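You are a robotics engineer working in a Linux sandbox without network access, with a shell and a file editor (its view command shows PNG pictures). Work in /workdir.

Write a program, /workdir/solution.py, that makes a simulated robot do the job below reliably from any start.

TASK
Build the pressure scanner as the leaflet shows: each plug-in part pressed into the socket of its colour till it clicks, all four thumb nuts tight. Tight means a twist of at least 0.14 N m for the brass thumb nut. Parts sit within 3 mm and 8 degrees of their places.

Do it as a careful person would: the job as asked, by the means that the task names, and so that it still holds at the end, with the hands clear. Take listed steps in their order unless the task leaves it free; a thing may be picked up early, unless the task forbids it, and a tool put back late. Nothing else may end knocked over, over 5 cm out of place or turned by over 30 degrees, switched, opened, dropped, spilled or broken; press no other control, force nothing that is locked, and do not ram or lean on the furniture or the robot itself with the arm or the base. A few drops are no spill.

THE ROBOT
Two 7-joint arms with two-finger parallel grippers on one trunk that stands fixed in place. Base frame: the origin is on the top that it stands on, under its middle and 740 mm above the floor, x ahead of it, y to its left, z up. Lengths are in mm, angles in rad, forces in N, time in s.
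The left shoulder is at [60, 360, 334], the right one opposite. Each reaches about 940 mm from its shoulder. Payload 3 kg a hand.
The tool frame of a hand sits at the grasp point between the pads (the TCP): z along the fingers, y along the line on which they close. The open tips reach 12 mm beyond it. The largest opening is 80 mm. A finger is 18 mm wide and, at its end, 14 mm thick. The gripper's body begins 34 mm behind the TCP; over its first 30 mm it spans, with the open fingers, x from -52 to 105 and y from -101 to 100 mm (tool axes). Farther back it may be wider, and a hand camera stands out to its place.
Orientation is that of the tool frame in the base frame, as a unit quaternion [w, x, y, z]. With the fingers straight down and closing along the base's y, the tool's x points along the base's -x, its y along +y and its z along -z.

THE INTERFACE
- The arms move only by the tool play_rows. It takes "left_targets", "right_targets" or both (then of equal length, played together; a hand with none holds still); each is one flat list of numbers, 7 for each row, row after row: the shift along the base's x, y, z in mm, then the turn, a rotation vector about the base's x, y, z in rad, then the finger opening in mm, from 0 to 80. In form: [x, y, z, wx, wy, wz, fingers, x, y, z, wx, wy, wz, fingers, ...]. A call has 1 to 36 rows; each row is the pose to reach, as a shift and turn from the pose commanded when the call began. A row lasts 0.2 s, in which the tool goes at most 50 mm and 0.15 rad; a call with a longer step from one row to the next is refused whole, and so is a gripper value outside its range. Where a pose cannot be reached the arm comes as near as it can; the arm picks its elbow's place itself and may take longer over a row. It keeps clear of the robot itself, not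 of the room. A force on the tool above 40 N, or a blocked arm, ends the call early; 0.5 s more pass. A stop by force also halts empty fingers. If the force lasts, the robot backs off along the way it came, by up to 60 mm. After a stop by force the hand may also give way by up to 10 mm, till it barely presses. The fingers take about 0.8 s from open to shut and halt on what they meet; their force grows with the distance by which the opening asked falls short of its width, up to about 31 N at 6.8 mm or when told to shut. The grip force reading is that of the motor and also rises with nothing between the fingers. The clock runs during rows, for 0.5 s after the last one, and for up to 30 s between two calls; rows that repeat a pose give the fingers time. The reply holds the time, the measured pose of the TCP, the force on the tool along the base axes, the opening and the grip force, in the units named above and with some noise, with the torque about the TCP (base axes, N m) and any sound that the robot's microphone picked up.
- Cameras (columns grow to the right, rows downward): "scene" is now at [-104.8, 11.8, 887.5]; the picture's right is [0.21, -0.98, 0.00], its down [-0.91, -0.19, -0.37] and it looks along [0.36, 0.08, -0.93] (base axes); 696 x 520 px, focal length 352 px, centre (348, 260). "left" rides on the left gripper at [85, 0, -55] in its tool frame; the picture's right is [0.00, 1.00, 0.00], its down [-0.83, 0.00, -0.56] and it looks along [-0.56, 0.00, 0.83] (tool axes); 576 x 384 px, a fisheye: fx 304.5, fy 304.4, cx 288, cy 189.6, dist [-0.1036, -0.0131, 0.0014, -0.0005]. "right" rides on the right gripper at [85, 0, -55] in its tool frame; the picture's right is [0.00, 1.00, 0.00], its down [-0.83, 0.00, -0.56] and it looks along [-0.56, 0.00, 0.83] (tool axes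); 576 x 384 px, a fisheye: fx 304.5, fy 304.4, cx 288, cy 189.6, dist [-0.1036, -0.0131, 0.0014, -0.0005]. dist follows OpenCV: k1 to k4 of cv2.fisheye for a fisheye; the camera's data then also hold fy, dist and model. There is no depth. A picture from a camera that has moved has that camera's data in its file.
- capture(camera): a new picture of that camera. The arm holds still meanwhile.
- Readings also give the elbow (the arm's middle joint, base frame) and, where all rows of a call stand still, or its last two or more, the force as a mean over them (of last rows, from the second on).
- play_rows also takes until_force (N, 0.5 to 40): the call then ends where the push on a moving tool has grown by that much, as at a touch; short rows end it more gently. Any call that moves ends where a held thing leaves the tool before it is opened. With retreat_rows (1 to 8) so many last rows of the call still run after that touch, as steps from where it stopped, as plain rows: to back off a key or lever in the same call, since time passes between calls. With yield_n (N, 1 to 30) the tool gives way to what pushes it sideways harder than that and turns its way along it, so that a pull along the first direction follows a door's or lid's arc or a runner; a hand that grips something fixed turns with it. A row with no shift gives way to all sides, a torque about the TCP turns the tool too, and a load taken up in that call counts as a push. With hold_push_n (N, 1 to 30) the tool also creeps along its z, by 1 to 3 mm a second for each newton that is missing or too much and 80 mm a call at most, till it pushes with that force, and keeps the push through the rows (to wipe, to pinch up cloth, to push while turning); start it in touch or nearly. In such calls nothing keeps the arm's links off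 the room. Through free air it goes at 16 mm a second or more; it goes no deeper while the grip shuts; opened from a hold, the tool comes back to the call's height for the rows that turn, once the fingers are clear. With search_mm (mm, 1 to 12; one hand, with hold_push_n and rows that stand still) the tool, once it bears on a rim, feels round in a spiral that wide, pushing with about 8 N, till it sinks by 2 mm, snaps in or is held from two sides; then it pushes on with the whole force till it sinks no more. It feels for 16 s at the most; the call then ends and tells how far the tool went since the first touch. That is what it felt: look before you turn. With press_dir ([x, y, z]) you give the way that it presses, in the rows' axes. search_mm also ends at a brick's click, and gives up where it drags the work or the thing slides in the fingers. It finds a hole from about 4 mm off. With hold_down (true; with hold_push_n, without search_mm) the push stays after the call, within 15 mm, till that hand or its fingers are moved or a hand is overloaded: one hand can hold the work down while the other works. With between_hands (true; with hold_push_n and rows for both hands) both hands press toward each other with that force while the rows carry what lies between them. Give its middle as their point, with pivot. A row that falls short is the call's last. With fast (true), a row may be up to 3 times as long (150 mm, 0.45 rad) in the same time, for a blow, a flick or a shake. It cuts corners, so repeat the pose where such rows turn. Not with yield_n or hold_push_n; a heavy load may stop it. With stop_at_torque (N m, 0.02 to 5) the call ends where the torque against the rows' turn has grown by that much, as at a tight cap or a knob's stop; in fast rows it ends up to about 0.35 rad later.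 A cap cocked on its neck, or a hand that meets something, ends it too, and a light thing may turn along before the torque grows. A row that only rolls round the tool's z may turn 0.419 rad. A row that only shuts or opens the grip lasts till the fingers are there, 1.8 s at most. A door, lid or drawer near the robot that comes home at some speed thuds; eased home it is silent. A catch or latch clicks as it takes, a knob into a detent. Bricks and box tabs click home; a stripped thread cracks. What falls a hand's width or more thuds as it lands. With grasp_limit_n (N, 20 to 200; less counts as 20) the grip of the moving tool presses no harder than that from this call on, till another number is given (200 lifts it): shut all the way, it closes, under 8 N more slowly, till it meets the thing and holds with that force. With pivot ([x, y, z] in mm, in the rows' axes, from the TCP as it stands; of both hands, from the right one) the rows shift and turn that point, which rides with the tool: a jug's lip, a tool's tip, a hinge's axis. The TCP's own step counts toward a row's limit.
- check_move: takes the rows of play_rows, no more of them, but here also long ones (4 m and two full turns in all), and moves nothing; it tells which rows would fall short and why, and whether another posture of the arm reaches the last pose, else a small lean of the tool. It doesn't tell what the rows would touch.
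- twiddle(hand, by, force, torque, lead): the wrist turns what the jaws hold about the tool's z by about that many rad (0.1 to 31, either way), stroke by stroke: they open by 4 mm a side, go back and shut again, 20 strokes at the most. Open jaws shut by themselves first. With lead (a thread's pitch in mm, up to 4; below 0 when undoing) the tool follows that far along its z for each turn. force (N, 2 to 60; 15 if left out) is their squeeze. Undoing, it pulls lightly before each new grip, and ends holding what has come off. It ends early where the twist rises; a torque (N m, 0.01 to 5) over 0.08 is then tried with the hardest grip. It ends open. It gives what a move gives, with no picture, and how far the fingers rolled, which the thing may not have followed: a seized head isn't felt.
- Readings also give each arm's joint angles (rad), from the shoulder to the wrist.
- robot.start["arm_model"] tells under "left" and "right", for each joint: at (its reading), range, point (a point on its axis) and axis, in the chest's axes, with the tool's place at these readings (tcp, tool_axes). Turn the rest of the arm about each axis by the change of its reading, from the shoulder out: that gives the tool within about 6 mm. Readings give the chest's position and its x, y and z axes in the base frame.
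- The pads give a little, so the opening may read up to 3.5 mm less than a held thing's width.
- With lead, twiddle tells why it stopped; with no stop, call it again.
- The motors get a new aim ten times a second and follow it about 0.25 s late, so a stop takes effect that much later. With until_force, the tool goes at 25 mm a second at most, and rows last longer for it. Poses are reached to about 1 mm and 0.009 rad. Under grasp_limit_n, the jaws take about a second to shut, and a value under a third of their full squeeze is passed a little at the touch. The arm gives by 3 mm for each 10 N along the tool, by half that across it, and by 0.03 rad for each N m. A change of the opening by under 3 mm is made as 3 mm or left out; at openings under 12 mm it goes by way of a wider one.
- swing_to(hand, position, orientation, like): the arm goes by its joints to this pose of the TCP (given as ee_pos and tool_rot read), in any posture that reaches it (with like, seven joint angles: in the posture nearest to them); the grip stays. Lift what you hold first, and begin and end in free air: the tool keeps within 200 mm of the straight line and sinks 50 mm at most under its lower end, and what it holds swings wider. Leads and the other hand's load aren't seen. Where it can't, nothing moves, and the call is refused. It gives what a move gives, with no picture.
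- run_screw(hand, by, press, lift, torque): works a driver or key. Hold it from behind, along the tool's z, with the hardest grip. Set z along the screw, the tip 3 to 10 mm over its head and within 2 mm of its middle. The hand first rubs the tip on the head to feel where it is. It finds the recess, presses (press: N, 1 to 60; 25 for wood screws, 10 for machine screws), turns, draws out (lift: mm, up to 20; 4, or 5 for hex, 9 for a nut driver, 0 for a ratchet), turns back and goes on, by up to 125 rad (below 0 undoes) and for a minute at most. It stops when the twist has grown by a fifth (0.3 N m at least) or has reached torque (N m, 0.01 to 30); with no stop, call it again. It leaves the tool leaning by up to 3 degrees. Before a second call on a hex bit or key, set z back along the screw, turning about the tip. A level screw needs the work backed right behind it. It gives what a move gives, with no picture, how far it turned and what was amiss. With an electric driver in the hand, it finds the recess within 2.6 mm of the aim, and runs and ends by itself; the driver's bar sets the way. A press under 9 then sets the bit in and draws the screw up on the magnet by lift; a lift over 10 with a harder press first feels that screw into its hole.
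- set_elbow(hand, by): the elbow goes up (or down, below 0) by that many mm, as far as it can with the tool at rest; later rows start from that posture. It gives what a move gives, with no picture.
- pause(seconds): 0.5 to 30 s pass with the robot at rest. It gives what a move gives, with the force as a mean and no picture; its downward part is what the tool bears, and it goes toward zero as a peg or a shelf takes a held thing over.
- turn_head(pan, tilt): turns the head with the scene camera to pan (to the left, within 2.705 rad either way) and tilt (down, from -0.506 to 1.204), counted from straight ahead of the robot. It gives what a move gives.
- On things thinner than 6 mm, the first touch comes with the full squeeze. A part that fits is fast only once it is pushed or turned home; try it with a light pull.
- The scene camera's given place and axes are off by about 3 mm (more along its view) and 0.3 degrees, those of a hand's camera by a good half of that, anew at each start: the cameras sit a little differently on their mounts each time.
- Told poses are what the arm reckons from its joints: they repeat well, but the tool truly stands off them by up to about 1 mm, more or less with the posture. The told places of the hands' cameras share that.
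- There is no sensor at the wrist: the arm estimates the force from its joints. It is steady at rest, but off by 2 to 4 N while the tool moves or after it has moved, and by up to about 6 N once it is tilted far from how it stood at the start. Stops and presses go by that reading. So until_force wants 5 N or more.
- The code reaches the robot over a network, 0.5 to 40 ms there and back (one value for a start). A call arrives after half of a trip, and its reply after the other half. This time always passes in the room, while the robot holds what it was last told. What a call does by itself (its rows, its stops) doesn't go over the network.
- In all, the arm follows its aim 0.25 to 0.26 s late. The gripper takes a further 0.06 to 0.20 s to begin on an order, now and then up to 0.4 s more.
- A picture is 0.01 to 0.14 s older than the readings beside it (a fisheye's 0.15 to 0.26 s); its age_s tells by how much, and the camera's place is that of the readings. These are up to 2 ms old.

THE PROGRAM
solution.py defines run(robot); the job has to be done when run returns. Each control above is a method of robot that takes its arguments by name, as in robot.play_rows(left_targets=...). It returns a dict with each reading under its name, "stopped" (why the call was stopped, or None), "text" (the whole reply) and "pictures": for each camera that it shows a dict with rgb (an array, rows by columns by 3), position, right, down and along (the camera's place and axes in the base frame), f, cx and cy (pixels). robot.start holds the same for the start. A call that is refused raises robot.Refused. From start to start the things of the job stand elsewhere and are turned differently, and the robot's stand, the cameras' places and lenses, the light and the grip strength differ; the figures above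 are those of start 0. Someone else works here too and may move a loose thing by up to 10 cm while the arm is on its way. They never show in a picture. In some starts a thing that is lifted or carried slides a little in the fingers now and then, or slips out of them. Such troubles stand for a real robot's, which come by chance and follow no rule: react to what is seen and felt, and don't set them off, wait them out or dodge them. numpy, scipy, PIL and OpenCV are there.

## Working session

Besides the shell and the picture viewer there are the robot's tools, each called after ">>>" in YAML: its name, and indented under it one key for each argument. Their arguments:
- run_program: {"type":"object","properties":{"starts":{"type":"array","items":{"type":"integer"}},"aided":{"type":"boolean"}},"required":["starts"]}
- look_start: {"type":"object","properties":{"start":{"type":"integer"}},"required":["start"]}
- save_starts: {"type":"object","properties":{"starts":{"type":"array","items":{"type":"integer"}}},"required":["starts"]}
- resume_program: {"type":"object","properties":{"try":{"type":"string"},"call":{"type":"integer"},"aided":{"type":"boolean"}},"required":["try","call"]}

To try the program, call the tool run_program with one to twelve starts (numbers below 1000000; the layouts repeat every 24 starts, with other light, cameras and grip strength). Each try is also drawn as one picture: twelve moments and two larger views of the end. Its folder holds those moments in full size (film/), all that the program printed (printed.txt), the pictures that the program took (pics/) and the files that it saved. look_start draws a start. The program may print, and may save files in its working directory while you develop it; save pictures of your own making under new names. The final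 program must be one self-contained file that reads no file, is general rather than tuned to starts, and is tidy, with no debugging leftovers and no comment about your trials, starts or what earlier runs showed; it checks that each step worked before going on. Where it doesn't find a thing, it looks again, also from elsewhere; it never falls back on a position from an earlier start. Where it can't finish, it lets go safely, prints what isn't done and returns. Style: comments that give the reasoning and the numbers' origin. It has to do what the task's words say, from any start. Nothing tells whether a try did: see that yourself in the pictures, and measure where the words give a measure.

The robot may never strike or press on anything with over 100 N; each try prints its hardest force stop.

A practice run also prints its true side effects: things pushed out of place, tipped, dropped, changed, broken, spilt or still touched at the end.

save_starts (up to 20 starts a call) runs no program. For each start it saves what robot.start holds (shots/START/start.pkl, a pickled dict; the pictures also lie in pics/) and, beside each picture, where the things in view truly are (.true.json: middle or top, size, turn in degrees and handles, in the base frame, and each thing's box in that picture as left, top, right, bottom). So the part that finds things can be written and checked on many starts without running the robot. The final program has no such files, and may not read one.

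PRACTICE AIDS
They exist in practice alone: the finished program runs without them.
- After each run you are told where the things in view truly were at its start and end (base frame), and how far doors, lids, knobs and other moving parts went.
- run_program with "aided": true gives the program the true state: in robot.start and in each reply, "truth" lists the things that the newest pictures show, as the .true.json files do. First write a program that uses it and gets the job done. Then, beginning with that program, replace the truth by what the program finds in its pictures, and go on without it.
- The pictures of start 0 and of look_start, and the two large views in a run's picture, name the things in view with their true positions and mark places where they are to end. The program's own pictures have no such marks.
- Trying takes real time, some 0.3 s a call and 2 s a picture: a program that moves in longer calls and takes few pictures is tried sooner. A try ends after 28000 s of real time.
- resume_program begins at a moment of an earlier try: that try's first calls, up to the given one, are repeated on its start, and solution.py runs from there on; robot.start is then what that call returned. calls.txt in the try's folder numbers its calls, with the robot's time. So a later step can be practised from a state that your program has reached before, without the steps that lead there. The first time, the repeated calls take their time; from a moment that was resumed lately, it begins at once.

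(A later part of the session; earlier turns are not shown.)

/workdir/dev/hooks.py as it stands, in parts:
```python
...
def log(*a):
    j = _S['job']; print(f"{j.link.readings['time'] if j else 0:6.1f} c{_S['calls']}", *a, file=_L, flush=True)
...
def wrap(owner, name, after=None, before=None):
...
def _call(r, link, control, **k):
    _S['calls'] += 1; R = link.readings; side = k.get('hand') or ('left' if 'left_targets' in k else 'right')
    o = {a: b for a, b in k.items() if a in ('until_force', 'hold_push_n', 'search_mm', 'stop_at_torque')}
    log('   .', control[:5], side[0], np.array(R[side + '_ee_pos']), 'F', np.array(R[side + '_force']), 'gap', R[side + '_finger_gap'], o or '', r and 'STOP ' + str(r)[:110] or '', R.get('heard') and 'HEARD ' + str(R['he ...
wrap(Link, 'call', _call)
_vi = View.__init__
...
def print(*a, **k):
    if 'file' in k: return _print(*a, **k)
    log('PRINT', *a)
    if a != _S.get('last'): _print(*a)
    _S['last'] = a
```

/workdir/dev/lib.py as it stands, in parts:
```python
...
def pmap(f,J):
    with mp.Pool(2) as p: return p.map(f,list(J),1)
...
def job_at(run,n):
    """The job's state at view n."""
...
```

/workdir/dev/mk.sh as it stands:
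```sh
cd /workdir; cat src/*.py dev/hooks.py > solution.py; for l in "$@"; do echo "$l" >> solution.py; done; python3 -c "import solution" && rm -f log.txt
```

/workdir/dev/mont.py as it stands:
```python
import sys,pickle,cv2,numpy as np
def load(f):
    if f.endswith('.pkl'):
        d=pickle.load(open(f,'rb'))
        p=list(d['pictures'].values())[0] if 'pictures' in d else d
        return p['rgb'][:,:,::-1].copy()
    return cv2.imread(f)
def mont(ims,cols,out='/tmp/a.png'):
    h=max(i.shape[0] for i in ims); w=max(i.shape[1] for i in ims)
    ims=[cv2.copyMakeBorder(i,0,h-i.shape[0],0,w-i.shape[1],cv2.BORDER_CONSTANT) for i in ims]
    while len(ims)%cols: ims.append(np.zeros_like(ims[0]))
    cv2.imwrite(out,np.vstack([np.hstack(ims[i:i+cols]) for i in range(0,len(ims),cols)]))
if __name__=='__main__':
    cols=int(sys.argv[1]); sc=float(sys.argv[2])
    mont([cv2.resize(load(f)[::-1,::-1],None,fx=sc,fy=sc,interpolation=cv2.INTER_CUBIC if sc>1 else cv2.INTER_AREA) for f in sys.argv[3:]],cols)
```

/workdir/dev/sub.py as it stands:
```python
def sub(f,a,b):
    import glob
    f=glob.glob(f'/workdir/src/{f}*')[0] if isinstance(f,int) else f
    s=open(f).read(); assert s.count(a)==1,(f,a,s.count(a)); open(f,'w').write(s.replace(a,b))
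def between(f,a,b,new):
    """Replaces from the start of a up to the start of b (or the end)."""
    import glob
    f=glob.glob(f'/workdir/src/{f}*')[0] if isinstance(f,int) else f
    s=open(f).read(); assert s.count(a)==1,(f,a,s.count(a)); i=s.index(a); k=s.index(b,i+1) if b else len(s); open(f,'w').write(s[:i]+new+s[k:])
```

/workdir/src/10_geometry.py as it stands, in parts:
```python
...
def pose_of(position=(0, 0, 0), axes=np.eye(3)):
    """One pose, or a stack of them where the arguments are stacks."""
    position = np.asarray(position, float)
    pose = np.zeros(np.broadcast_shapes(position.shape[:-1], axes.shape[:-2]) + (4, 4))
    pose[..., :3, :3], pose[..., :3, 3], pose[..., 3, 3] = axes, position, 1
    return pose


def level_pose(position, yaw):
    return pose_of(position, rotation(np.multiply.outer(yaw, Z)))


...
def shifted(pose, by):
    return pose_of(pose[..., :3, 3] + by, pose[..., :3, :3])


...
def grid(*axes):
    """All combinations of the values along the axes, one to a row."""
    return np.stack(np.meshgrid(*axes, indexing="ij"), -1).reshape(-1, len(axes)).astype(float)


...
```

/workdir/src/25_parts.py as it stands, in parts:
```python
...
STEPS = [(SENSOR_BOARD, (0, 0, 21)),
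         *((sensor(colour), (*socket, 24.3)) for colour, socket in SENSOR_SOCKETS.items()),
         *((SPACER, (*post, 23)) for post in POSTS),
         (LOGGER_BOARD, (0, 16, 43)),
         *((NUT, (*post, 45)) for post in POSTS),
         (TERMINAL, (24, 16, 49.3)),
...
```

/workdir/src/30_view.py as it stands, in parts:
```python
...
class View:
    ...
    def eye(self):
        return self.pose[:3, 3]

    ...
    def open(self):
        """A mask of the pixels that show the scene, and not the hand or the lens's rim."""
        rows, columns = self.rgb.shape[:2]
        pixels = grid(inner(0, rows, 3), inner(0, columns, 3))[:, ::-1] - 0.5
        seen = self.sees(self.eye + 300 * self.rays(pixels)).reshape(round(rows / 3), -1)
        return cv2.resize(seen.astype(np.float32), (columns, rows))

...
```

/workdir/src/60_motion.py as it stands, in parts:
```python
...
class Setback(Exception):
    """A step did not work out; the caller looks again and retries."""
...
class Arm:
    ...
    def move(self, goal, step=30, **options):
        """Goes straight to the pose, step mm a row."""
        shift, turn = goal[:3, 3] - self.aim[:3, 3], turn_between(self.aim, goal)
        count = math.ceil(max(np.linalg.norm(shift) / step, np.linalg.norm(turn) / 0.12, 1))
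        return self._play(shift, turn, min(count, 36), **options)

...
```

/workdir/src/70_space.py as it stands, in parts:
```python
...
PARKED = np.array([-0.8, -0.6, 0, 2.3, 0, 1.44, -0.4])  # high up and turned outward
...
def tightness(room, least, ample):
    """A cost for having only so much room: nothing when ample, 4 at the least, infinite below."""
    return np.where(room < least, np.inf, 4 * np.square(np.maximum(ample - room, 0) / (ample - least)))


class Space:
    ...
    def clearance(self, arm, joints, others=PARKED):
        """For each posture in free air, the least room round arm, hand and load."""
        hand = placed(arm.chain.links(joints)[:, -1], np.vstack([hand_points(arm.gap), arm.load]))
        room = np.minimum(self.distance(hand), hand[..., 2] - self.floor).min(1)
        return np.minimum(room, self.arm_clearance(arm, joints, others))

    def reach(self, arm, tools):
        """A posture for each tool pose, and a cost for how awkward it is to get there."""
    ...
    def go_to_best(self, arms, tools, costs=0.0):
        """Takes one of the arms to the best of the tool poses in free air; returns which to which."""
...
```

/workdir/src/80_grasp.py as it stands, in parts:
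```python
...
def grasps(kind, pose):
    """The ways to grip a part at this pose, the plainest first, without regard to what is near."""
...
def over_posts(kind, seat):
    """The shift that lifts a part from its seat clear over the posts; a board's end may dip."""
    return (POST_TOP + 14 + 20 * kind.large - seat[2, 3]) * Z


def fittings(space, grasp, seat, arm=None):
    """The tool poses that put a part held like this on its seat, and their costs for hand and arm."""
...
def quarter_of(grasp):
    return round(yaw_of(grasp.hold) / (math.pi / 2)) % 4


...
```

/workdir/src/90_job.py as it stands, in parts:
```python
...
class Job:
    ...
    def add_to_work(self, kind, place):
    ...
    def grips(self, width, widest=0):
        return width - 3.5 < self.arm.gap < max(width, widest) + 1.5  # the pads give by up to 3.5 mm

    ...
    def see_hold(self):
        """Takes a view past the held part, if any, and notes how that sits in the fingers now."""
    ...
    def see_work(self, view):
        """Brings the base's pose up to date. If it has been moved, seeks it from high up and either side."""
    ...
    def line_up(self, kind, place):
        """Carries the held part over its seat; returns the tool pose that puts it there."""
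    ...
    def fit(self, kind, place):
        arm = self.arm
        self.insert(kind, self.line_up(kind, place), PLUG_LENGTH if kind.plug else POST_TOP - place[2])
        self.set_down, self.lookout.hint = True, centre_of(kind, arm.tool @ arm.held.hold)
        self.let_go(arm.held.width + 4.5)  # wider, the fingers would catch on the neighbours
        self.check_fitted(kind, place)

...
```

>>> run_program:
  starts: [240,241,242,244,245,246]

```text
start 240: the program ran to its end; ended at 1158 s after 681 calls; force stops 0; side effects: none; picture: runs/041_start240/film.png
truly, at the start (base frame, mm): scanner base middle [299.0, -36.0, 28.0], turned -88.0 degrees; sensor board middle [149.0, 67.0, 8.0], turned 84.0 degrees; logger board middle [313.0, 331.0, 14.0], turned -107.0 degrees; steel spacer middle [403.0, 130.0, 10.0], turned 47.0 degrees; steel spacer middle [294.0, -308.0, 10.0], turned 60.0 degrees; steel spacer middle [422.0, -91.0, 10.0], turned 149.0 degrees; steel spacer middle [175.0, -39.0, 10.0], turned 92.0 degrees; red pressure sensor middle [177.0, -180.0, 12.0], turned -72.0 degrees; yellow pressure sensor middle [54.0, -154.0, 12.0], turned 172.0 degrees; blue pressure sensor middle [231.0, 230.0, 12.0], turned 23.0 degrees; white pressure sensor middle [336.0, 98.0, 12.0], turned -88.0 degrees; controller module middle [114.0, -98.0, 8.0], turned -16.0 degrees; terminal block middle [190.0, -73.0, 10.0], turned -65.0 degrees; brass thumb nut middle [263.0, 121.0, 6.0], turned -152.0 degrees; brass thumb nut middle [291.0, 74.0, 6.0], turned -154.0 degrees; brass thumb nut middle [352.0, 142.0, 6.0], turned 80.0 degrees
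truly, at the end (base frame, mm): scanner base middle [299.0, -32.0, 28.0], turned -90.0 degrees; sensor board middle [299.0, -31.0, 28.0], turned -91.0 degrees; logger board middle [315.0, -31.0, 49.0], turned -90.0 degrees; steel spacer middle [291.0, -93.0, 33.0], turned 96.0 degrees; steel spacer middle [338.0, -93.0, 33.0], turned 114.0 degrees; red pressure sensor middle [267.0, 17.0, 37.0], turned 90.0 degrees; yellow pressure sensor middle [267.0, -15.0, 37.0], turned 89.0 degrees; blue pressure sensor middle [267.0, -47.0, 37.0], turned 89.0 degrees; white pressure sensor middle [266.0, -79.0, 37.0], turned -91.0 degrees; controller module middle [315.0, -15.0, 58.0], turned 89.0 degrees; terminal block middle [315.0, -55.0, 60.0], turned -91.0 degrees; brass thumb nut middle [291.0, -94.0, 51.0], turned 174.0 degrees; brass thumb nut middle [339.0, -94.0, 51.0], turned 143.0 degrees; brass thumb nut middle [339.0, 30.0, 51.0], turned 47.0 degrees; brass thumb nut middle [291.0, 30.0, 51.0], turned -5.0 degrees; winglet middle [373.0, 662.0, 30.0], turned -90.0 degrees
Trying again: the thumb nut is no longer where it was.
The pressure scanner is built.

start 241: the program ran to its end; ended at 1485 s after 815 calls; force stops 0; side effects: none; picture: runs/041_start241/film.png
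truly, at the start (base frame, mm): scanner base middle [300.0, -80.0, 28.0], turned -90.0 degrees; sensor board middle [150.0, 168.0, 8.0], turned 116.0 degrees; logger board middle [454.0, 215.0, 6.0], turned -89.0 degrees; steel spacer middle [334.0, -181.0, 10.0], turned 55.0 degrees; steel spacer middle [76.0, -111.0, 10.0], turned 119.0 degrees; steel spacer middle [406.0, -111.0, 10.0], turned 121.0 degrees; steel spacer middle [395.0, -444.0, 10.0], turned -155.0 degrees; red pressure sensor middle [56.0, -72.0, 12.0], turned 145.0 degrees; blue pressure sensor middle [254.0, 22.0, 12.0], turned -84.0 degrees; white pressure sensor middle [421.0, -151.0, 12.0], turned -166.0 degrees; controller module middle [418.0, -261.0, 8.0], turned 32.0 degrees; terminal block middle [34.0, -175.0, 10.0], turned 89.0 degrees; brass thumb nut middle [187.0, -159.0, 6.0], turned 92.0 degrees; brass thumb nut middle [178.0, -223.0, 6.0], turned -172.0 degrees; brass thumb nut middle [410.0, -192.0, 6.0], turned -9.0 degrees; leaflet middle [584.0, -122.0, 133.0], turned -82.0 degrees
truly, at the end (base frame, mm): scanner base middle [296.0, -81.0, 28.0], turned -91.0 degrees; sensor board middle [296.0, -81.0, 28.0], turned -91.0 degrees; logger board middle [312.0, -82.0, 49.0], turned -91.0 degrees; steel spacer middle [335.0, -144.0, 33.0], turned 111.0 degrees; steel spacer middle [287.0, -143.0, 33.0], turned 174.0 degrees; red pressure sensor middle [264.0, -32.0, 37.0], turned -91.0 degrees; yellow pressure sensor middle [264.0, -64.0, 37.0], turned 90.0 degrees; blue pressure sensor middle [264.0, -96.0, 37.0], turned -91.0 degrees; white pressure sensor middle [263.0, -128.0, 37.0], turned 89.0 degrees; controller module middle [312.0, -66.0, 58.0], turned -91.0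 degrees; terminal block middle [311.0, -106.0, 60.0], turned 89.0 degrees; brass thumb nut middle [287.0, -143.0, 51.0], turned 84.0 degrees; brass thumb nut middle [289.0, -19.0, 51.0], turned 136.0 degrees; brass thumb nut middle [335.0, -143.0, 51.0], turned 112.0 degrees; brass thumb nut middle [337.0, -19.0, 51.0], turned -70.0 degrees
Trying again: the arm was stopped on its way.
Trying again: the arm was stopped on its way.
The pressure scanner is built.

start 242: the program ran to its end; ended at 1579 s after 881 calls; force stops 0; side effects: none; picture: runs/041_start242/film.png
truly, at the start (base frame, mm): scanner base middle [280.0, -84.0, 28.0], turned -90.0 degrees; sensor board middle [141.0, 153.0, 15.0], turned 27.0 degrees; logger board middle [375.0, 170.0, 20.0], turned -91.0 degrees; steel spacer middle [103.0, 24.0, 10.0], turned 107.0 degrees; steel spacer middle [293.0, -402.0, 10.0], turned -28.0 degrees; steel spacer middle [178.0, -51.0, 10.0], turned -179.0 degrees; steel spacer middle [100.0, -144.0, 10.0], turned 180.0 degrees; red pressure sensor middle [309.0, -368.0, 9.0], turned -45.0 degrees; yellow pressure sensor middle [373.0, -448.0, 12.0], turned -171.0 degrees; blue pressure sensor middle [374.0, 49.0, 12.0], turned -100.0 degrees; white pressure sensor middle [367.0, -155.0, 12.0], turned -138.0 degrees; controller module middle [424.0, -261.0, 8.0], turned -73.0 degrees; terminal block middle [320.0, -219.0, 8.0], turned 165.0 degrees; brass thumb nut middle [313.0, 139.0, 6.0], turned -77.0 degrees; brass thumb nut middle [155.0, -167.0, 6.0], turned -76.0 degrees; brass thumb nut middle [153.0, -265.0, 6.0], turned 60.0 degrees
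truly, at the end (base frame, mm): scanner base middle [279.0, -84.0, 28.0], turned -91.0 degrees; sensor board middle [278.0, -85.0, 28.0], turned -90.0 degrees; logger board middle [294.0, -85.0, 49.0], turned -91.0 degrees; steel spacer middle [270.0, -146.0, 33.0], turned 70.0 degrees; steel spacer middle [319.0, -22.0, 33.0], turned -112.0 degrees; steel spacer middle [318.0, -146.0, 33.0], turned -158.0 degrees; red pressure sensor middle [247.0, -37.0, 37.0], turned 90.0 degrees; yellow pressure sensor middle [247.0, -69.0, 37.0], turned -91.0 degrees; blue pressure sensor middle [246.0, -101.0, 37.0], turned -91.0 degrees; white pressure sensor middle [246.0, -133.0, 37.0], turned -91.0 degrees; controller module middle [295.0, -69.0, 58.0], turned 89.0 degrees; terminal block middle [294.0, -109.0, 60.0], turned -90.0 degrees; brass thumb nut middle [319.0, -23.0, 51.0], turned -73.0 degrees; brass thumb nut middle [318.0, -147.0, 51.0], turned -69.0 degrees; brass thumb nut middle [271.0, -22.0, 51.0], turned 29.0 degrees; brass thumb nut middle [270.0, -146.0, 51.0], turned 16.0 degrees
Trying again: the sensor board is no longer where it was.
Trying again: the arm was stopped on its way.
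Trying again: the fingers did not get down round the sensor board.
Trying again: the sensor board has shifted in the fingers.
Trying again: the sensor board has shifted in the fingers.
The pressure scanner is built.

start 244: the program ran to its end; ended at 1289 s after 742 calls; force stops 0; side effects: none; picture: runs/041_start244/film.png
truly, at the start (base frame, mm): scanner base middle [336.0, 13.0, 28.0], turned -85.0 degrees; sensor board middle [200.0, 207.0, 21.0], turned 125.0 degrees; logger board middle [448.0, 283.0, 14.0], turned -159.0 degrees; steel spacer middle [145.0, -75.0, 10.0], turned -165.0 degrees; steel spacer middle [138.0, -173.0, 10.0], turned 5.0 degrees; steel spacer middle [83.0, -134.0, 10.0], turned -145.0 degrees; steel spacer middle [188.0, -96.0, 10.0], turned 142.0 degrees; red pressure sensor middle [461.0, -318.0, 12.0], turned 102.0 degrees; yellow pressure sensor middle [392.0, -219.0, 12.0], turned -15.0 degrees; blue pressure sensor middle [38.0, -169.0, 12.0], turned -31.0 degrees; white pressure sensor middle [319.0, -204.0, 12.0], turned 157.0 degrees; controller module middle [495.0, -270.0, 8.0], turned -5.0 degrees; terminal block middle [189.0, 30.0, 10.0], turned -159.0 degrees; brass thumb nut middle [137.0, 34.0, 6.0], turned 50.0 degrees; brass thumb nut middle [410.0, -149.0, 6.0], turned -106.0 degrees; brass thumb nut middle [217.0, -28.0, 6.0], turned 92.0 degrees
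truly, at the end (base frame, mm): scanner base middle [338.0, 13.0, 28.0], turned -85.0 degrees; sensor board middle [339.0, 14.0, 28.0], turned -85.0 degrees; logger board middle [354.0, 14.0, 49.0], turned -85.0 degrees; steel spacer middle [336.0, -49.0, 33.0], turned -175.0 degrees; steel spacer middle [383.0, -44.0, 33.0], turned 27.0 degrees; steel spacer middle [325.0, 74.0, 33.0], turned -64.0 degrees; red pressure sensor middle [302.0, 59.0, 37.0], turned 95.0 degrees; yellow pressure sensor middle [305.0, 27.0, 37.0], turned -84.0 degrees; blue pressure sensor middle [308.0, -5.0, 37.0], turned 95.0 degrees; white pressure sensor middle [311.0, -37.0, 37.0], turned 95.0 degrees; controller module middle [353.0, 30.0, 58.0], turned 96.0 degrees; terminal block middle [357.0, -10.0, 60.0], turned 95.0 degrees; brass thumb nut middle [324.0, 74.0, 51.0], turned -18.0 degrees; brass thumb nut middle [372.0, 78.0, 51.0], turned -167.0 degrees; brass thumb nut middle [336.0, -49.0, 51.0], turned 73.0 degrees; brass thumb nut middle [384.0, -45.0, 51.0], turned 26.0 degrees
Trying again: the blue sensor has shifted in the fingers.
Trying again: the load fell on the way.
Trying again: the controller has shifted in the fingers.
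The pressure scanner is built.

start 245: the program ran to its end; ended at 1352 s after 772 calls; force stops 2, the hardest at 40 N; side effects: none; picture: runs/041_start245/film.png
truly, at the start (base frame, mm): scanner base middle [344.0, -33.0, 28.0], turned 30.0 degrees; sensor board middle [155.0, 126.0, 16.0], turned -4.0 degrees; logger board middle [440.0, 234.0, 6.0], turned -26.0 degrees; steel spacer middle [189.0, -160.0, 10.0], turned 43.0 degrees; steel spacer middle [85.0, -220.0, 10.0], turned 25.0 degrees; steel spacer middle [206.0, -384.0, 10.0], turned 112.0 degrees; steel spacer middle [37.0, -111.0, 10.0], turned 5.0 degrees; red pressure sensor middle [170.0, -119.0, 12.0], turned -3.0 degrees; yellow pressure sensor middle [385.0, -393.0, 12.0], turned 145.0 degrees; blue pressure sensor middle [395.0, -142.0, 12.0], turned -82.0 degrees; white pressure sensor middle [386.0, -458.0, 12.0], turned -163.0 degrees; controller module middle [284.0, -466.0, 8.0], turned 67.0 degrees; terminal block middle [425.0, -350.0, 10.0], turned -56.0 degrees; brass thumb nut middle [159.0, -233.0, 6.0], turned -94.0 degrees; brass thumb nut middle [394.0, -190.0, 6.0], turned 43.0 degrees; brass thumb nut middle [415.0, -279.0, 6.0], turned 171.0 degrees
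truly, at the end (base frame, mm): scanner base middle [345.0, -36.0, 28.0], turned 29.0 degrees; sensor board middle [345.0, -36.0, 28.0], turned 30.0 degrees; logger board middle [337.0, -23.0, 49.0], turned 29.0 degrees; steel spacer middle [272.0, -32.0, 33.0], turned 72.0 degrees; steel spacer middle [403.0, -13.0, 33.0], turned 85.0 degrees; steel spacer middle [295.0, -73.0, 33.0], turned 91.0 degrees; red pressure sensor middle [319.0, -88.0, 37.0], turned 29.0 degrees; yellow pressure sensor middle [347.0, -72.0, 37.0], turned 29.0 degrees; blue pressure sensor middle [375.0, -56.0, 37.0], turned -151.0 degrees; white pressure sensor middle [403.0, -41.0, 37.0], turned 30.0 degrees; controller module middle [324.0, -30.0, 58.0], turned 29.0 degrees; terminal block middle [358.0, -11.0, 60.0], turned 29.0 degrees; brass thumb nut middle [295.0, -73.0, 51.0], turned -122.0 degrees; brass thumb nut middle [271.0, -31.0, 51.0], turned -11.0 degrees; brass thumb nut middle [379.0, 29.0, 51.0], turned 95.0 degrees; brass thumb nut middle [403.0, -12.0, 51.0], turned 164.0 degrees
Trying again: there is no room for the hand.
Trying again: there is no room for the hand.
Trying again: the sensor board slipped out of the fingers.
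The pressure scanner is built.

start 246: the program ran to its end; ended at 1282 s after 737 calls; force stops 0; side effects: none; picture: runs/041_start246/film.png
truly, at the start (base frame, mm): scanner base middle [370.0, 48.0, 28.0], turned -94.0 degrees; sensor board middle [242.0, 228.0, 22.0], turned -97.0 degrees; logger board middle [370.0, 269.0, 20.0], turned -96.0 degrees; steel spacer middle [283.0, 60.0, 10.0], turned -56.0 degrees; steel spacer middle [368.0, -225.0, 6.0], turned -84.0 degrees; steel spacer middle [147.0, -242.0, 10.0], turned -159.0 degrees; steel spacer middle [207.0, -65.0, 10.0], turned 79.0 degrees; red pressure sensor middle [176.0, 54.0, 12.0], turned 84.0 degrees; yellow pressure sensor middle [63.0, -113.0, 12.0], turned 31.0 degrees; blue pressure sensor middle [288.0, -80.0, 12.0], turned 47.0 degrees; white pressure sensor middle [100.0, 73.0, 12.0], turned -99.0 degrees; controller module middle [510.0, -324.0, 8.0], turned 22.0 degrees; terminal block middle [436.0, -268.0, 10.0], turned 30.0 degrees; brass thumb nut middle [201.0, 18.0, 6.0], turned 8.0 degrees; brass thumb nut middle [273.0, -31.0, 6.0], turned -25.0 degrees; brass thumb nut middle [175.0, 188.0, 6.0], turned 84.0 degrees
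truly, at the end (base frame, mm): scanner base middle [366.0, 43.0, 28.0], turned -96.0 degrees; sensor board middle [366.0, 42.0, 28.0], turned -96.0 degrees; logger board middle [382.0, 42.0, 49.0], turned -96.0 degrees; steel spacer middle [352.0, -18.0, 33.0], turned -63.0 degrees; steel spacer middle [399.0, -23.0, 33.0], turned 139.0 degrees; red pressure sensor middle [340.0, 93.0, 37.0], turned 84.0 degrees; yellow pressure sensor middle [336.0, 62.0, 37.0], turned -97.0 degrees; blue pressure sensor middle [333.0, 30.0, 37.0], turned -97.0 degrees; white pressure sensor middle [329.0, -2.0, 37.0], turned -96.0 degrees; controller module middle [384.0, 58.0, 58.0], turned 83.0 degrees; terminal block middle [380.0, 18.0, 60.0], turned -96.0 degrees; brass thumb nut middle [352.0, -18.0, 51.0], turned 15.0 degrees; brass thumb nut middle [365.0, 105.0, 51.0], turned -21.0 degrees; brass thumb nut middle [413.0, 100.0, 51.0], turned 3.0 degrees; brass thumb nut middle [399.0, -23.0, 51.0], turned 123.0 degrees
Trying again: the yellow sensor has shifted in the fingers.
Trying again: the logger board has shifted in the fingers.
The pressure scanner is built.
```

View /workdir/runs/041_start245/film.png

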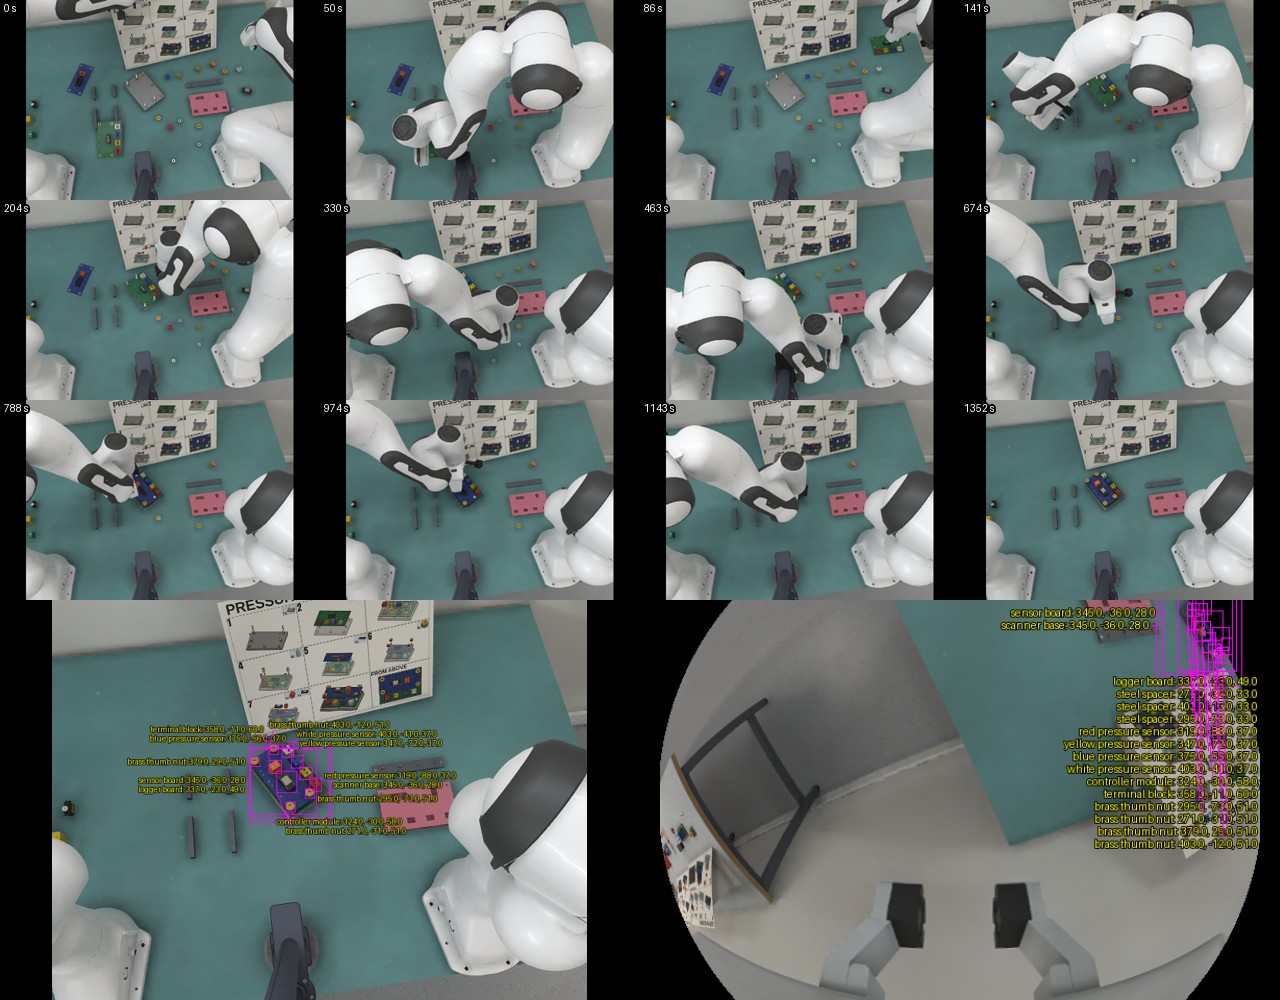

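```bash
cd /workdir; cp solution.py /tmp/solution_041.py; ls runs/041_start245 | head; grep -n -i -E 'limit|blocked' runs/041_start245/calls.txt | cut -c1-400 | head; head -5 runs/041_start245/calls.txt | cut -c1-400; cat runs/041_start245/printed.txt
```

```text
calls.txt
film
film.png
pics
printed.txt
solution.py
1 1.2 s play_rows
2 2.0 s play_rows
3 2.9 s play_rows
4 3.6 s play_rows
5 6.5 s swing_to
Trying again: there is no room for the hand.
Trying again: there is no room for the hand.
Trying again: the sensor board slipped out of the fingers.
The pressure scanner is built.
```

```bash
cd /workdir && ls runs/041_start245/film runs/041_start245/pics | head -40; sed -n 20,75p runs/041_start245/calls.txt | tr '\n' ';'
```

```text
runs/041_start245/film:
00_0s.png
01_50s.png
02_86s.png
03_141s.png
04_204s.png
05_330s.png
06_463s.png
07_674s.png
08_788s.png
09_974s.png
10_1143s.png
11_1352s.png

runs/041_start245/pics:
000_left.json
000_left.png
000_right.json
000_right.png
000_scene.json
000_scene.png
008_right.json
008_right.png
010_right.json
010_right.png
013_right.json
013_right.png
015_right.json
015_right.png
019_left.json
019_left.png
021_left.json
021_left.png
024_left.json
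024_left.png
027_left.json
027_left.png
033_right.json
033_right.png
037_right.json
20 26.3 s capture;21 34.0 s swing_to;22 34.5 s capture;23 37.1 s swing_to;24 39.3 s swing_to;25 41.7 s swing_to;26 44.0 s swing_to;27 44.5 s capture;28 47.2 s play_rows;29 49.4 s swing_to;30 49.9 s capture;31 51.1 s play_rows;32 55.4 s play_rows;33 56.3 s play_rows;34 56.8 s capture;35 58.6 s play_rows;36 63.9 s swing_to;37 66.5 s swing_to;38 67.8 s swing_to;39 68.3 s capture;40 69.3 s play_rows;41 74.6 s play_rows;42 76.1 s play_rows;43 77.0 s play_rows;44 78.3 s play_rows;45 80.4 s swing_to;46 80.9 s capture;47 82.9 s swing_to;48 83.4 s capture;49 85.8 s play_rows;50 87.1 s swing_to;51 87.7 s capture;52 88.8 s play_rows;53 93.1 s play_rows;54 94.0 s play_rows;55 94.6 s capture;56 96.4 s play_rows;57 98.5 s swing_to;58 99.0 s capture;59 101.4 s swing_to;60 102.0 s capture;61 104.1 s play_rows;62 105.4 s swing_to;63 105.9 s capture;64 106.9 s play_rows;65 111.3 s play_rows;66 112.2 s play_rows;67 112.7 s capture;68 114.4 s play_rows;69 116.1 s swing_to;70 117.2 s swing_to;71 118.6 s swing_to;72 119.2 s capture;73 121.7 s play_rows;74 122.2 s capture;75 123.6 s play_rows;
```

```bash
cd /workdir && python3 - <<'E'
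s=open('dev/hooks.py').read()
if 'JOINTS' not in s:
    s=s.replace("wrap(Link, 'call', _call)","""def _call2(r, link, control, **k):
    _call(r, link, control, **k)
    if r and 'limit' in str(r) or r and 'block' in str(r): log('  JOINTS', link.readings['text'].replace('\\n', ' | ')[:1500])
wrap(Link, 'call', _call2)""")
    open('dev/hooks.py','w').write(s)
E
sh dev/mk.sh "STEPS=STEPS[:1]"
```

```text
(no output)
```

>>> run_program:
  starts: [245]
  aided: true

```text
start 245: the program ran to its end; ended at 250 s after 140 calls; force stops 0; side effects: none; picture: runs/042_start245/film.png
truly, at the start (base frame, mm): scanner base middle [344.0, -33.0, 28.0], turned 30.0 degrees; sensor board middle [155.0, 126.0, 16.0], turned -4.0 degrees; logger board middle [440.0, 234.0, 6.0], turned -26.0 degrees; steel spacer middle [189.0, -160.0, 10.0], turned 43.0 degrees; steel spacer middle [85.0, -220.0, 10.0], turned 25.0 degrees; steel spacer middle [206.0, -384.0, 10.0], turned 112.0 degrees; steel spacer middle [37.0, -111.0, 10.0], turned 5.0 degrees; red pressure sensor middle [170.0, -119.0, 12.0], turned -3.0 degrees; yellow pressure sensor middle [385.0, -393.0, 12.0], turned 145.0 degrees; blue pressure sensor middle [395.0, -142.0, 12.0], turned -82.0 degrees; white pressure sensor middle [386.0, -458.0, 12.0], turned -163.0 degrees; controller module middle [284.0, -466.0, 8.0], turned 67.0 degrees; terminal block middle [425.0, -350.0, 10.0], turned -56.0 degrees; brass thumb nut middle [159.0, -233.0, 6.0], turned -94.0 degrees; brass thumb nut middle [394.0, -190.0, 6.0], turned 43.0 degrees; brass thumb nut middle [415.0, -279.0, 6.0], turned 171.0 degrees
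truly, at the end (base frame, mm): scanner base middle [344.0, -33.0, 28.0], turned 30.0 degrees; sensor board middle [511.0, -530.0, 8.0], turned -90.0 degrees; logger board middle [440.0, 234.0, 6.0], turned -26.0 degrees; steel spacer middle [189.0, -160.0, 10.0], turned 43.0 degrees; steel spacer middle [85.0, -220.0, 10.0], turned 25.0 degrees; steel spacer middle [206.0, -384.0, 10.0], turned 112.0 degrees; steel spacer middle [37.0, -111.0, 10.0], turned 5.0 degrees; red pressure sensor middle [170.0, -119.0, 12.0], turned -3.0 degrees; yellow pressure sensor middle [385.0, -393.0, 12.0], turned 145.0 degrees; blue pressure sensor middle [395.0, -142.0, 12.0], turned -82.0 degrees; white pressure sensor middle [386.0, -458.0, 12.0], turned -163.0 degrees; controller module middle [284.0, -466.0, 8.0], turned 67.0 degrees; terminal block middle [425.0, -350.0, 10.0], turned -56.0 degrees; brass thumb nut middle [159.0, -233.0, 6.0], turned -94.0 degrees; brass thumb nut middle [394.0, -190.0, 6.0], turned 43.0 degrees; brass thumb nut middle [415.0, -279.0, 6.0], turned 171.0 degrees
Trying again: there is no room for the hand.
Stopped, as there were too many setbacks. Not done: sensor board.
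```

```bash
cd /workdir && dev/lg 042_245 | cut -c1-150 | head -90
```

```text
c20 fit base [3, 6, 4] q0.45 e0.59 c0.76 [344.3 -34.4 -0. ] yaw 30 tilt 0.1 ERR [0.2 -1.4 -1. ] tilt 0
c20 fit sensor board [7, 6, 4] q0.45 e0.65 c0.69 [156.3 125.1 7.3] yaw -4 tilt 7.0 ERR [0.4 -0.9 -1.4] tilt 6
c20 fit logger board [6, 5, 7] q0.49 e0.71 c0.69 [441. 233.3 0. ] yaw -26 tilt 0.0 ERR [1. -0.7 0. ] tilt 0
c20 STEP 0 sensor board (0, 0, 21)
c27 fit sensor board [8, 9] q0.54 e0.72 c0.76 [155.3 125.1 8. ] yaw -4 tilt 6.6 ERR [-0.5 -0.8 -0.6] tilt 6
c27 GRASP right cost 0.0 square True lay 0.00 open 41.0 [153.8 129.2 23.4] yaw -94 tilt 173.4 room [33.]
c30 hover f0.58 e0.67 c0.74 [-0.2 0.1 -0. ] ERR [-0.7 -0.8 -0.6] tilt 6
c34 grip 35.1 44.1 f0.49 e0.59 c0.68 [0. 0. 0.1]
c35 !! line_up Cramped there is no room for the hand
c35 STEP 0 sensor board (0, 0, 21)
c35 !! line_up Cramped there is no room for the hand
c35 STEP 0 sensor board (0, 0, 21)
c39 hold f0.50 e0.58 c0.73 [0. -0. 0.] -1 | slid f0.51 e0.59 c0.72 [0. -0. 0.2] -0 TRUE [-0.7 -0.2 -0.2] tilt 0
c41 . play_ r [514.8 -530.6 15.5] F [-1. 1.5 1.2] gap 35.1 uf STOP touch
c48 fit sensor board [13, 14] q0.49 e0.60 c0.81 [509.1 -529.7 -0. ] yaw -90 tilt 0.0 ERR [-0.9 0.3 -0.6] tilt 0
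c48 GRASP right cost 0.0 square True lay 0.00 open 41.0 [513.1 -529.6 15.5] yaw -180 tilt 180.0 room [93.7]
c51 hover f0.56 e0.65 c0.73 [0.2 -0. -0. ] ERR [-0.8 0.3 -0.6] tilt 0
c55 grip 35.1 44.5 f0.46 e0.56 c0.65 [-0.5 0. 0.2]
c56 !! line_up Cramped there is no room for the hand
c56 STEP 0 sensor board (0, 0, 21)
c56 !! line_up Cramped there is no room for the hand
c56 STEP 0 sensor board (0, 0, 21)
c58 hold f0.49 e0.57 c0.72 [-0. 0. 0.1] -0 | slid f0.49 e0.58 c0.71 [-0.1 -0. 0.4] 0 TRUE [-1.2 -0.4 0.5] tilt 0
c60 . play_ r [513.5 -559.7 15.4] F [-0.5 0.4 -0.6] gap 35.1 uf STOP touch
c67 fit sensor board [18, 19] q0.49 e0.61 c0.81 [509.3 -559.7 -0. ] yaw -90 tilt 0.0 ERR [-0.7 0.3 -0.6] tilt 0
c67 GRASP right cost 0.0 square True lay 0.00 open 41.0 [513.3 -559.7 15.5] yaw -180 tilt 180.0 room [97.8]
c70 hover f0.58 e0.66 c0.75 [0. 0. 0.] ERR [-0.7 0.3 -0.6] tilt 0
c74 grip 35.1 43.9 f0.50 e0.60 c0.66 [-1.7 0. 0.1]
c75 !! line_up Cramped there is no room for the hand
c75 STEP 0 sensor board (0, 0, 21)
c75 !! line_up Cramped there is no room for the hand
c75 STEP 0 sensor board (0, 0, 21)
c77 hold f0.50 e0.59 c0.71 [0. 0. 0.1] -1 | slid f0.50 e0.59 c0.70 [-0. 0. 0.2] -0 TRUE [-1.2 -1. 0.3] tilt 0
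c79 . play_ r [513.2 -560. 15.8] F [0.2 1.4 -0.3] gap 35.1 uf STOP touch
c86 fit sensor board [23, 24] q0.50 e0.62 c0.81 [509.3 -560.4 -0. ] yaw -90 tilt 0.0 ERR [-0.7 0.6 -0.6] tilt 0
c86 GRASP right cost 0.0 square True lay 0.00 open 41.0 [513.3 -560.4 15.5] yaw 180 tilt 180.0 room [97.9]
c89 hover f0.57 e0.65 c0.75 [0.2 0.1 -0.1] ERR [-0.5 0.7 -0.7] tilt 0
c93 grip 35.1 44.2 f0.49 e0.58 c0.69 [-0.4 0. 0.1]
c94 !! line_up Cramped there is no room for the hand
c94 STEP 0 sensor board (0, 0, 21)
c94 !! line_up Cramped there is no room for the hand
c94 STEP 0 sensor board (0, 0, 21)
c96 hold f0.48 e0.57 c0.70 [-0. -0. 0.1] -0 | slid f0.48 e0.57 c0.70 [-0.1 -0. 0.2] -0 TRUE [-1.6 -0.9 0.4] tilt 0
c98 . play_ r [513.9 -530.5 15.1] F [-0.2 0.8 -1.1] gap 35.1 uf STOP touch
c105 fit sensor board [28, 29] q0.48 e0.60 c0.80 [509.9 -530.3 -0. ] yaw -90 tilt 0.0 ERR [-1.1 0.7 -0.6] tilt 0
c105 GRASP right cost 0.0 square True lay 0.00 open 41.0 [513.9 -530.3 15.5] yaw 180 tilt 180.0 room [93.9]
c108 hover f0.56 e0.66 c0.72 [-0.1 -0.1 -0.1] ERR [-1.3 0.6 -0.7] tilt 0
c112 grip 35.1 43.5 f0.46 e0.55 c0.67 [-0.2 -0. 0.1]
c113 !! line_up Cramped there is no room for the hand
c113 STEP 0 sensor board (0, 0, 21)
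c113 !! line_up Cramped there is no room for the hand
c113 STEP 0 sensor board (0, 0, 21)
c115 hold f0.48 e0.56 c0.73 [-0. 0. 0.1] -0 | slid f0.49 e0.56 c0.72 [-0.1 -0. 0.4] -0 TRUE [-1.3 -1.2 -0.3] tilt 0
c117 . play_ r [514.5 -530.8 15.4] F [0.4 0.7 -0.4] gap 35.1 uf STOP touch
c124 fit sensor board [33, 34] q0.48 e0.61 c0.80 [509.5 -530.6 0. ] yaw -90 tilt 0.0 ERR [-0.5 0.4 -0.6] tilt 0
c124 GRASP right cost 0.0 square True lay 0.00 open 41.0 [513.5 -530.6 15.5] yaw 180 tilt 180.0 room [93.8]
c127 hover f0.57 e0.66 c0.73 [-0.1 -0.1 -0.1] ERR [-0.6 0.4 -0.7] tilt 0
c131 grip 35.1 43.9 f0.52 e0.61 c0.71 [-0.3 0. 0.1]
c132 !! line_up Cramped there is no room for the hand
c132 STEP 0 sensor board (0, 0, 21)
c132 !! line_up Cramped there is no room for the hand
c134 hold f0.50 e0.59 c0.72 [0. 0. 0.1] -1 | slid f0.51 e0.59 c0.71 [-0. 0. 0.3] -0 TRUE [-1.4 -0.7 0.2] tilt 0
c136 . play_ r [515.3 -530.7 15.6] F [1. 1.2 0.1] gap 35.1 uf STOP touch
c140 END
```

```bash
cd /workdir && sed -n 60,100p dev/lib.py; cat dev/t_ctl.py | head -20; du -sh runs; df -h . | tail -1
```

```text
    class R: start=st
    j=Job(R)
    for a in j.space.arms:
        q=st[a.side+'_joint angles']=d['joints'][a.side]; T=a.chain.links(q)[-1]; st[a.side+'_ee_pos']=T[:3,3]; st[a.side+'_tool_rot']=np.roll(Rotation.from_matrix(T[:3,:3]).as_quat(),1); a.aim=a.tool
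    st[d['side']+'_finger_gap']=d['gap']; j.arm=[a for a in j.space.arms if a.side==d['side']][0]
    it=iter([V(run,k) for k in range(1,8)]); la=j.lookout.look_at; j.lookout.look_at=lambda *a,**k: next(it)
    for a in j.space.arms: a.table=0
    j.lookout.survey(0*Z,0); j.lookout.look_at=la
    for _ in range(d.get('done',0)): j.add_to_work(*j.to_do.pop(0))
    for k in list(j.space.things):
        if k=='room': pass
        elif k in d['things']: j.space.things[k]=j.space.things[k][0],d['things'][k]
        elif d['things']: del j.space.things[k]
    return j
def parts_of_clearance(self,arm,joints,others=PARKED):
    balls, radii, inner_links = arm.chain.balls(joints), BALLS[:, 4], BALLS[:, 0] < 2
    hand = placed(arm.chain.links(joints)[:, -1], hand_points(OPEN / 2)[::-3]); chain = self.other(arm).chain
    other = np.vstack([chain.balls(others), placed(chain.links(others)[-1], -70 * Z[None])]), np.append(radii, 125)
    outer = balls[:, ~inner_links]
    for n,r in dict(things=self.distance(outer)-radii[~inner_links],floor=outer[..., 2] - CLUTTER - radii[~inner_links],bb=body_distance(outer, .85) - radii[~inner_links],hb=body_distance(hand, FOOT_SCALE),bo=ball_distance(balls, *other) - radii - BERTH,ho=ball_distance(hand, *other) - BERTH,hs=ball_distance(hand, balls[:, inner_links], radii[inner_links]) - BERTH,ht=self.distance(hand)).items(): print(n,r.min(1).round(0),r.argmin(1))
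import re
def vn(run,c):
    return [int(m.group(2)) for m in re.finditer(r' c(\d+) +view (\d+)',open(rd(run)+'/log.txt').read()) if int(m.group(1))<=c][-1]
def kind_at(run,n): return STEPS[vd(run,n)['done']][0]
def vote_img(v,shape,pose,sc=1.4,verbose=True):
    im=cv2.resize(np.clip(v.rgb[...,::-1],0,255).astype(np.uint8),None,fx=sc,fy=sc,interpolation=cv2.INTER_CUBIC)
    up=shape.faces[:,3:6]@pose[2,:3]>.55; sh=np.where(up,shape.faces[:,8],shape.faces[:,9]).astype(int)
    ar=shape.areas_seen(((v.eye_in(pose)-shape.middle)@DIRECTIONS.T).argmax()); px=v.project(placed(pose,shape.faces[:,:3])); op=sample(v.open,px)*v.within(px)
    p2=px.copy(); p2[:,1]+=384*sh; vo=sample(v.votes,p2); ok=(ar>0)&(op>.5)
    for (x,y),w in zip(px[ok],vo[ok]): cv2.circle(im,(int((x+.5)*sc),int((y+.5)*sc)),1,(255,255,0) if w>0 else (255,0,255),-1)
    if verbose: print({list(SHADES)[k]:(int(ar[ok&(sh==k)].sum()),round(float(np.average(vo[ok&(sh==k)],weights=ar[ok&(sh==k)])),2)) for k in np.unique(sh[ok])})
    return im
def events(pat,runs):
    out=[]
    for d in sorted(sum((glob.glob(f'/workdir/runs/{r}_*') for r in runs),[])):
        n=0
        for l in open(d+'/log.txt'):
            m=re.search(r' view (\d+)',l)
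            if m: n=int(m.group(1))
            elif re.search(pat,l): out.append((d,n,l.strip()))
    return out
exec(open('/workdir/dev/lib.py').read())
RS='028_0 028_1 035_2 039_3 028_4 028_5 031_6 034_7 031_8 039_9 038_10 034_11 038_12 028_13 031_14 039_15 038_16 039_17 034_18 028_19 034_20 039_21 039_22 034_23'.split()
def things_at(r,n):
    f=f'/tmp/corner_{r}.pk'
    if not os.path.exists(f): pickle.dump(find_corner([V(r,k) for k in range(1,8)]),open(f,'wb'))
    d=vd(r,n); T=d['things']; S={'leaflet':LEAFLET,'base':work(d['done']),'sensor board':SENSOR_BOARD.shape,'logger board':LOGGER_BOARD.shape}
    out={k:(S[k],p) for k,p in T.items() if k in S}; out['room']=ROOM,pose_of(pickle.load(open(f,'rb'))); return out
def lookout(r,n):
    s=Space([]); s.things=things_at(r,n); return Lookout(s)
def cand(L,kind,views,low,high,heights):
    places, clearness = spots(kind, views, L.space.things_but(kind.name), low, high, heights)
    keep=[any((p==q).all() for q in C) for C in [L.candidates(kind,views,low,high,heights)] for p in places]
    return places[keep],clearness[keep]
def rep(P,C,t):
    d=np.linalg.norm((P-t)[:,:2],axis=1); ok=d<12; o=np.argsort(-C*(d>30))[:3]
    return f"true {C[ok].max() if ok.any() else 0:.2f} d{d.min() if len(d) else 99:.0f} false "+' '.join(f"{C[i]:.2f}({P[i,0]:.0f},{P[i,1]:.0f})" for i in o if d[i]>30)
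def one(r):
    L=lookout(r,8); vs=[V(r,k) for k in range(1,8)]
    t=[np.array(t['centre']) for k in range(1,8) for t in vd(r,k)['truth'] if 'contr' in t['name']][0]
    far,right=L.space.things['room'][1][:2,3]
6.9G	runs
/dev/vda        252G  8.4G   73G  11% /
```

```bash
cd /workdir && cat > /tmp/e.py <<'E'
exec(open('dev/sub.py').read())
between(90,'    def line_up(self, kind, place):','    def fit(self','''    def line_up(self, kind, place):
        """Carries the held part over its seat; returns the tool pose that puts it there."""
        arm, rise = self.arm, over_posts(kind, self.seat(place))
        tools, costs = fittings(self.space, arm.held, self.seat(place), arm)
        tool = tools[costs.argmin()]
        if self.tries > 1:
            self.space.mishaps.append((arm, tool))  # should this try fail too, the next grip is another
        # The arm's errors cancel if it looks in the posture that it fits in, so it turns only for lack of room.
        sides, turns = grid([-self.aside, self.aside], np.arange(-4, 5) * 0.6 * kind.large).T
        looks = shifted(tool, rise) @ level_pose(0 * Z, turns) @ pose_of(np.outer(sides, Y))
        turn = turns[self.space.go_to_best([arm], looks, 6 * np.abs(turns))[1]]
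        self.see_work(self.see_hold())
        tools, costs = fittings(self.space, arm.held, self.seat(place))
        nearest = np.argmax(tools[:, :3, 1] @ tool[:3, 1])
        if costs[nearest] == np.inf or tools[nearest, 2, 2] > -math.cos(0.3) or not self.grips(arm.held.width):
            self.tries = 2
            raise Setback(f"the {kind.name} cannot be fitted as it is held")
        if turn:
            self.space.go_to_best([arm], shifted(tools[[nearest]], rise))
        arm.move(shifted(tools[nearest], rise), step=20)
        if kind.large:
            self.see_hold()
        return tools[nearest]

''')
E
python3 /tmp/e.py
cat > dev/t_line.py <<'E'
exec(open('/workdir/dev/lib.py').read())
RS='028_0 028_1 035_2 039_3 028_4 028_5 031_6 034_7 031_8 039_9 038_10 034_11 038_12 028_13 031_14 039_15 038_16 039_17 034_18 028_19 034_20 039_21 039_22 034_23'.split()
def one(r):
    j=job_at(r,8); sp=j.space; out=[]
    for a in sp.arms: j.link.readings[a.side+'_joint angles']=PARKED
    for n,(k,place) in enumerate(STEPS):
        seat=j.seat(place); sq={quarter_of(g):g for g in grasps(k,np.eye(4)) if g.square}; rise=over_posts(k,seat)
        sp.things.pop(k.name,None); res=[]
        for a in sp.arms:
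            for q,g in list(sq.items())[:1 if k.round else 4]:
                tools,costs=fittings(sp,g,seat,a); tool=tools[costs.argmin()]
                a.held=g; j.arm=a; j.link.readings[a.side+'_finger_gap']=g.width
                sides, turns = grid([-j.aside, j.aside], np.arange(-4, 5) * 0.6 * k.large).T
                looks = shifted(tool, rise) @ level_pose(0 * Z, turns) @ pose_of(np.outer(sides, Y))
                looks=np.concatenate([looks,shifted(tool,rise)[None]])
                js,e=sp.reach(a,looks); t=e+tightness(sp.clearance(a,js),6,25); over=t[-1]; t=t[:-1]+6*abs(turns)
                res.append((costs.min(),a.side[0],q,t.min(),turns[t.argmin()],over)); a.held=None
        m=min(x[0] for x in res)
        for c,s,q,t,tu,ov in res:
            if c<m+3 and (t>c+5 or tu or ov>c+5): out.append(f"{r} {n} {k.name} {s}{q} fit {c:.1f} (best {m:.1f}) look {t:.1f} turn {tu:.1f} over {ov:.1f}")
        if m>6: out.append(f"{r} {n} {k.name} best {m:.1f}")
        j.add_to_work(k,place)
    print('\n'.join(out) or r+' ok',flush=True)
if __name__=='__main__': pmap(one,RS)
E
time python3 dev/t_line.py
```

```text
028_0 ok
028_1 ok
039_3 0 sensor board r3 fit 3.2 (best 0.5) look 4.2 turn -0.6 over 3.2
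039_3 0 sensor board r1 fit 2.3 (best 0.5) look 4.0 turn -0.6 over 2.3
035_2 ok
028_5 0 sensor board r3 fit 0.4 (best 0.4) look 4.1 turn -0.6 over 0.4
028_5 0 sensor board r1 fit 1.1 (best 0.4) look 4.2 turn -0.6 over 1.1
028_4 ok
031_6 ok
034_7 ok
031_8 ok
039_9 ok
034_11 ok
038_10 ok
028_13 ok
038_12 ok
031_14 ok
039_15 ok
038_16 ok
039_17 ok
034_18 ok
028_19 ok
034_20 ok
039_21 ok
039_22 ok
034_23 ok
real	2m59.094s
user	5m48.203s
sys	0m3.261s
```

```bash
cd /workdir && sh dev/mk.sh "STEPS=STEPS[:1]"
```

```text
(no output)
```

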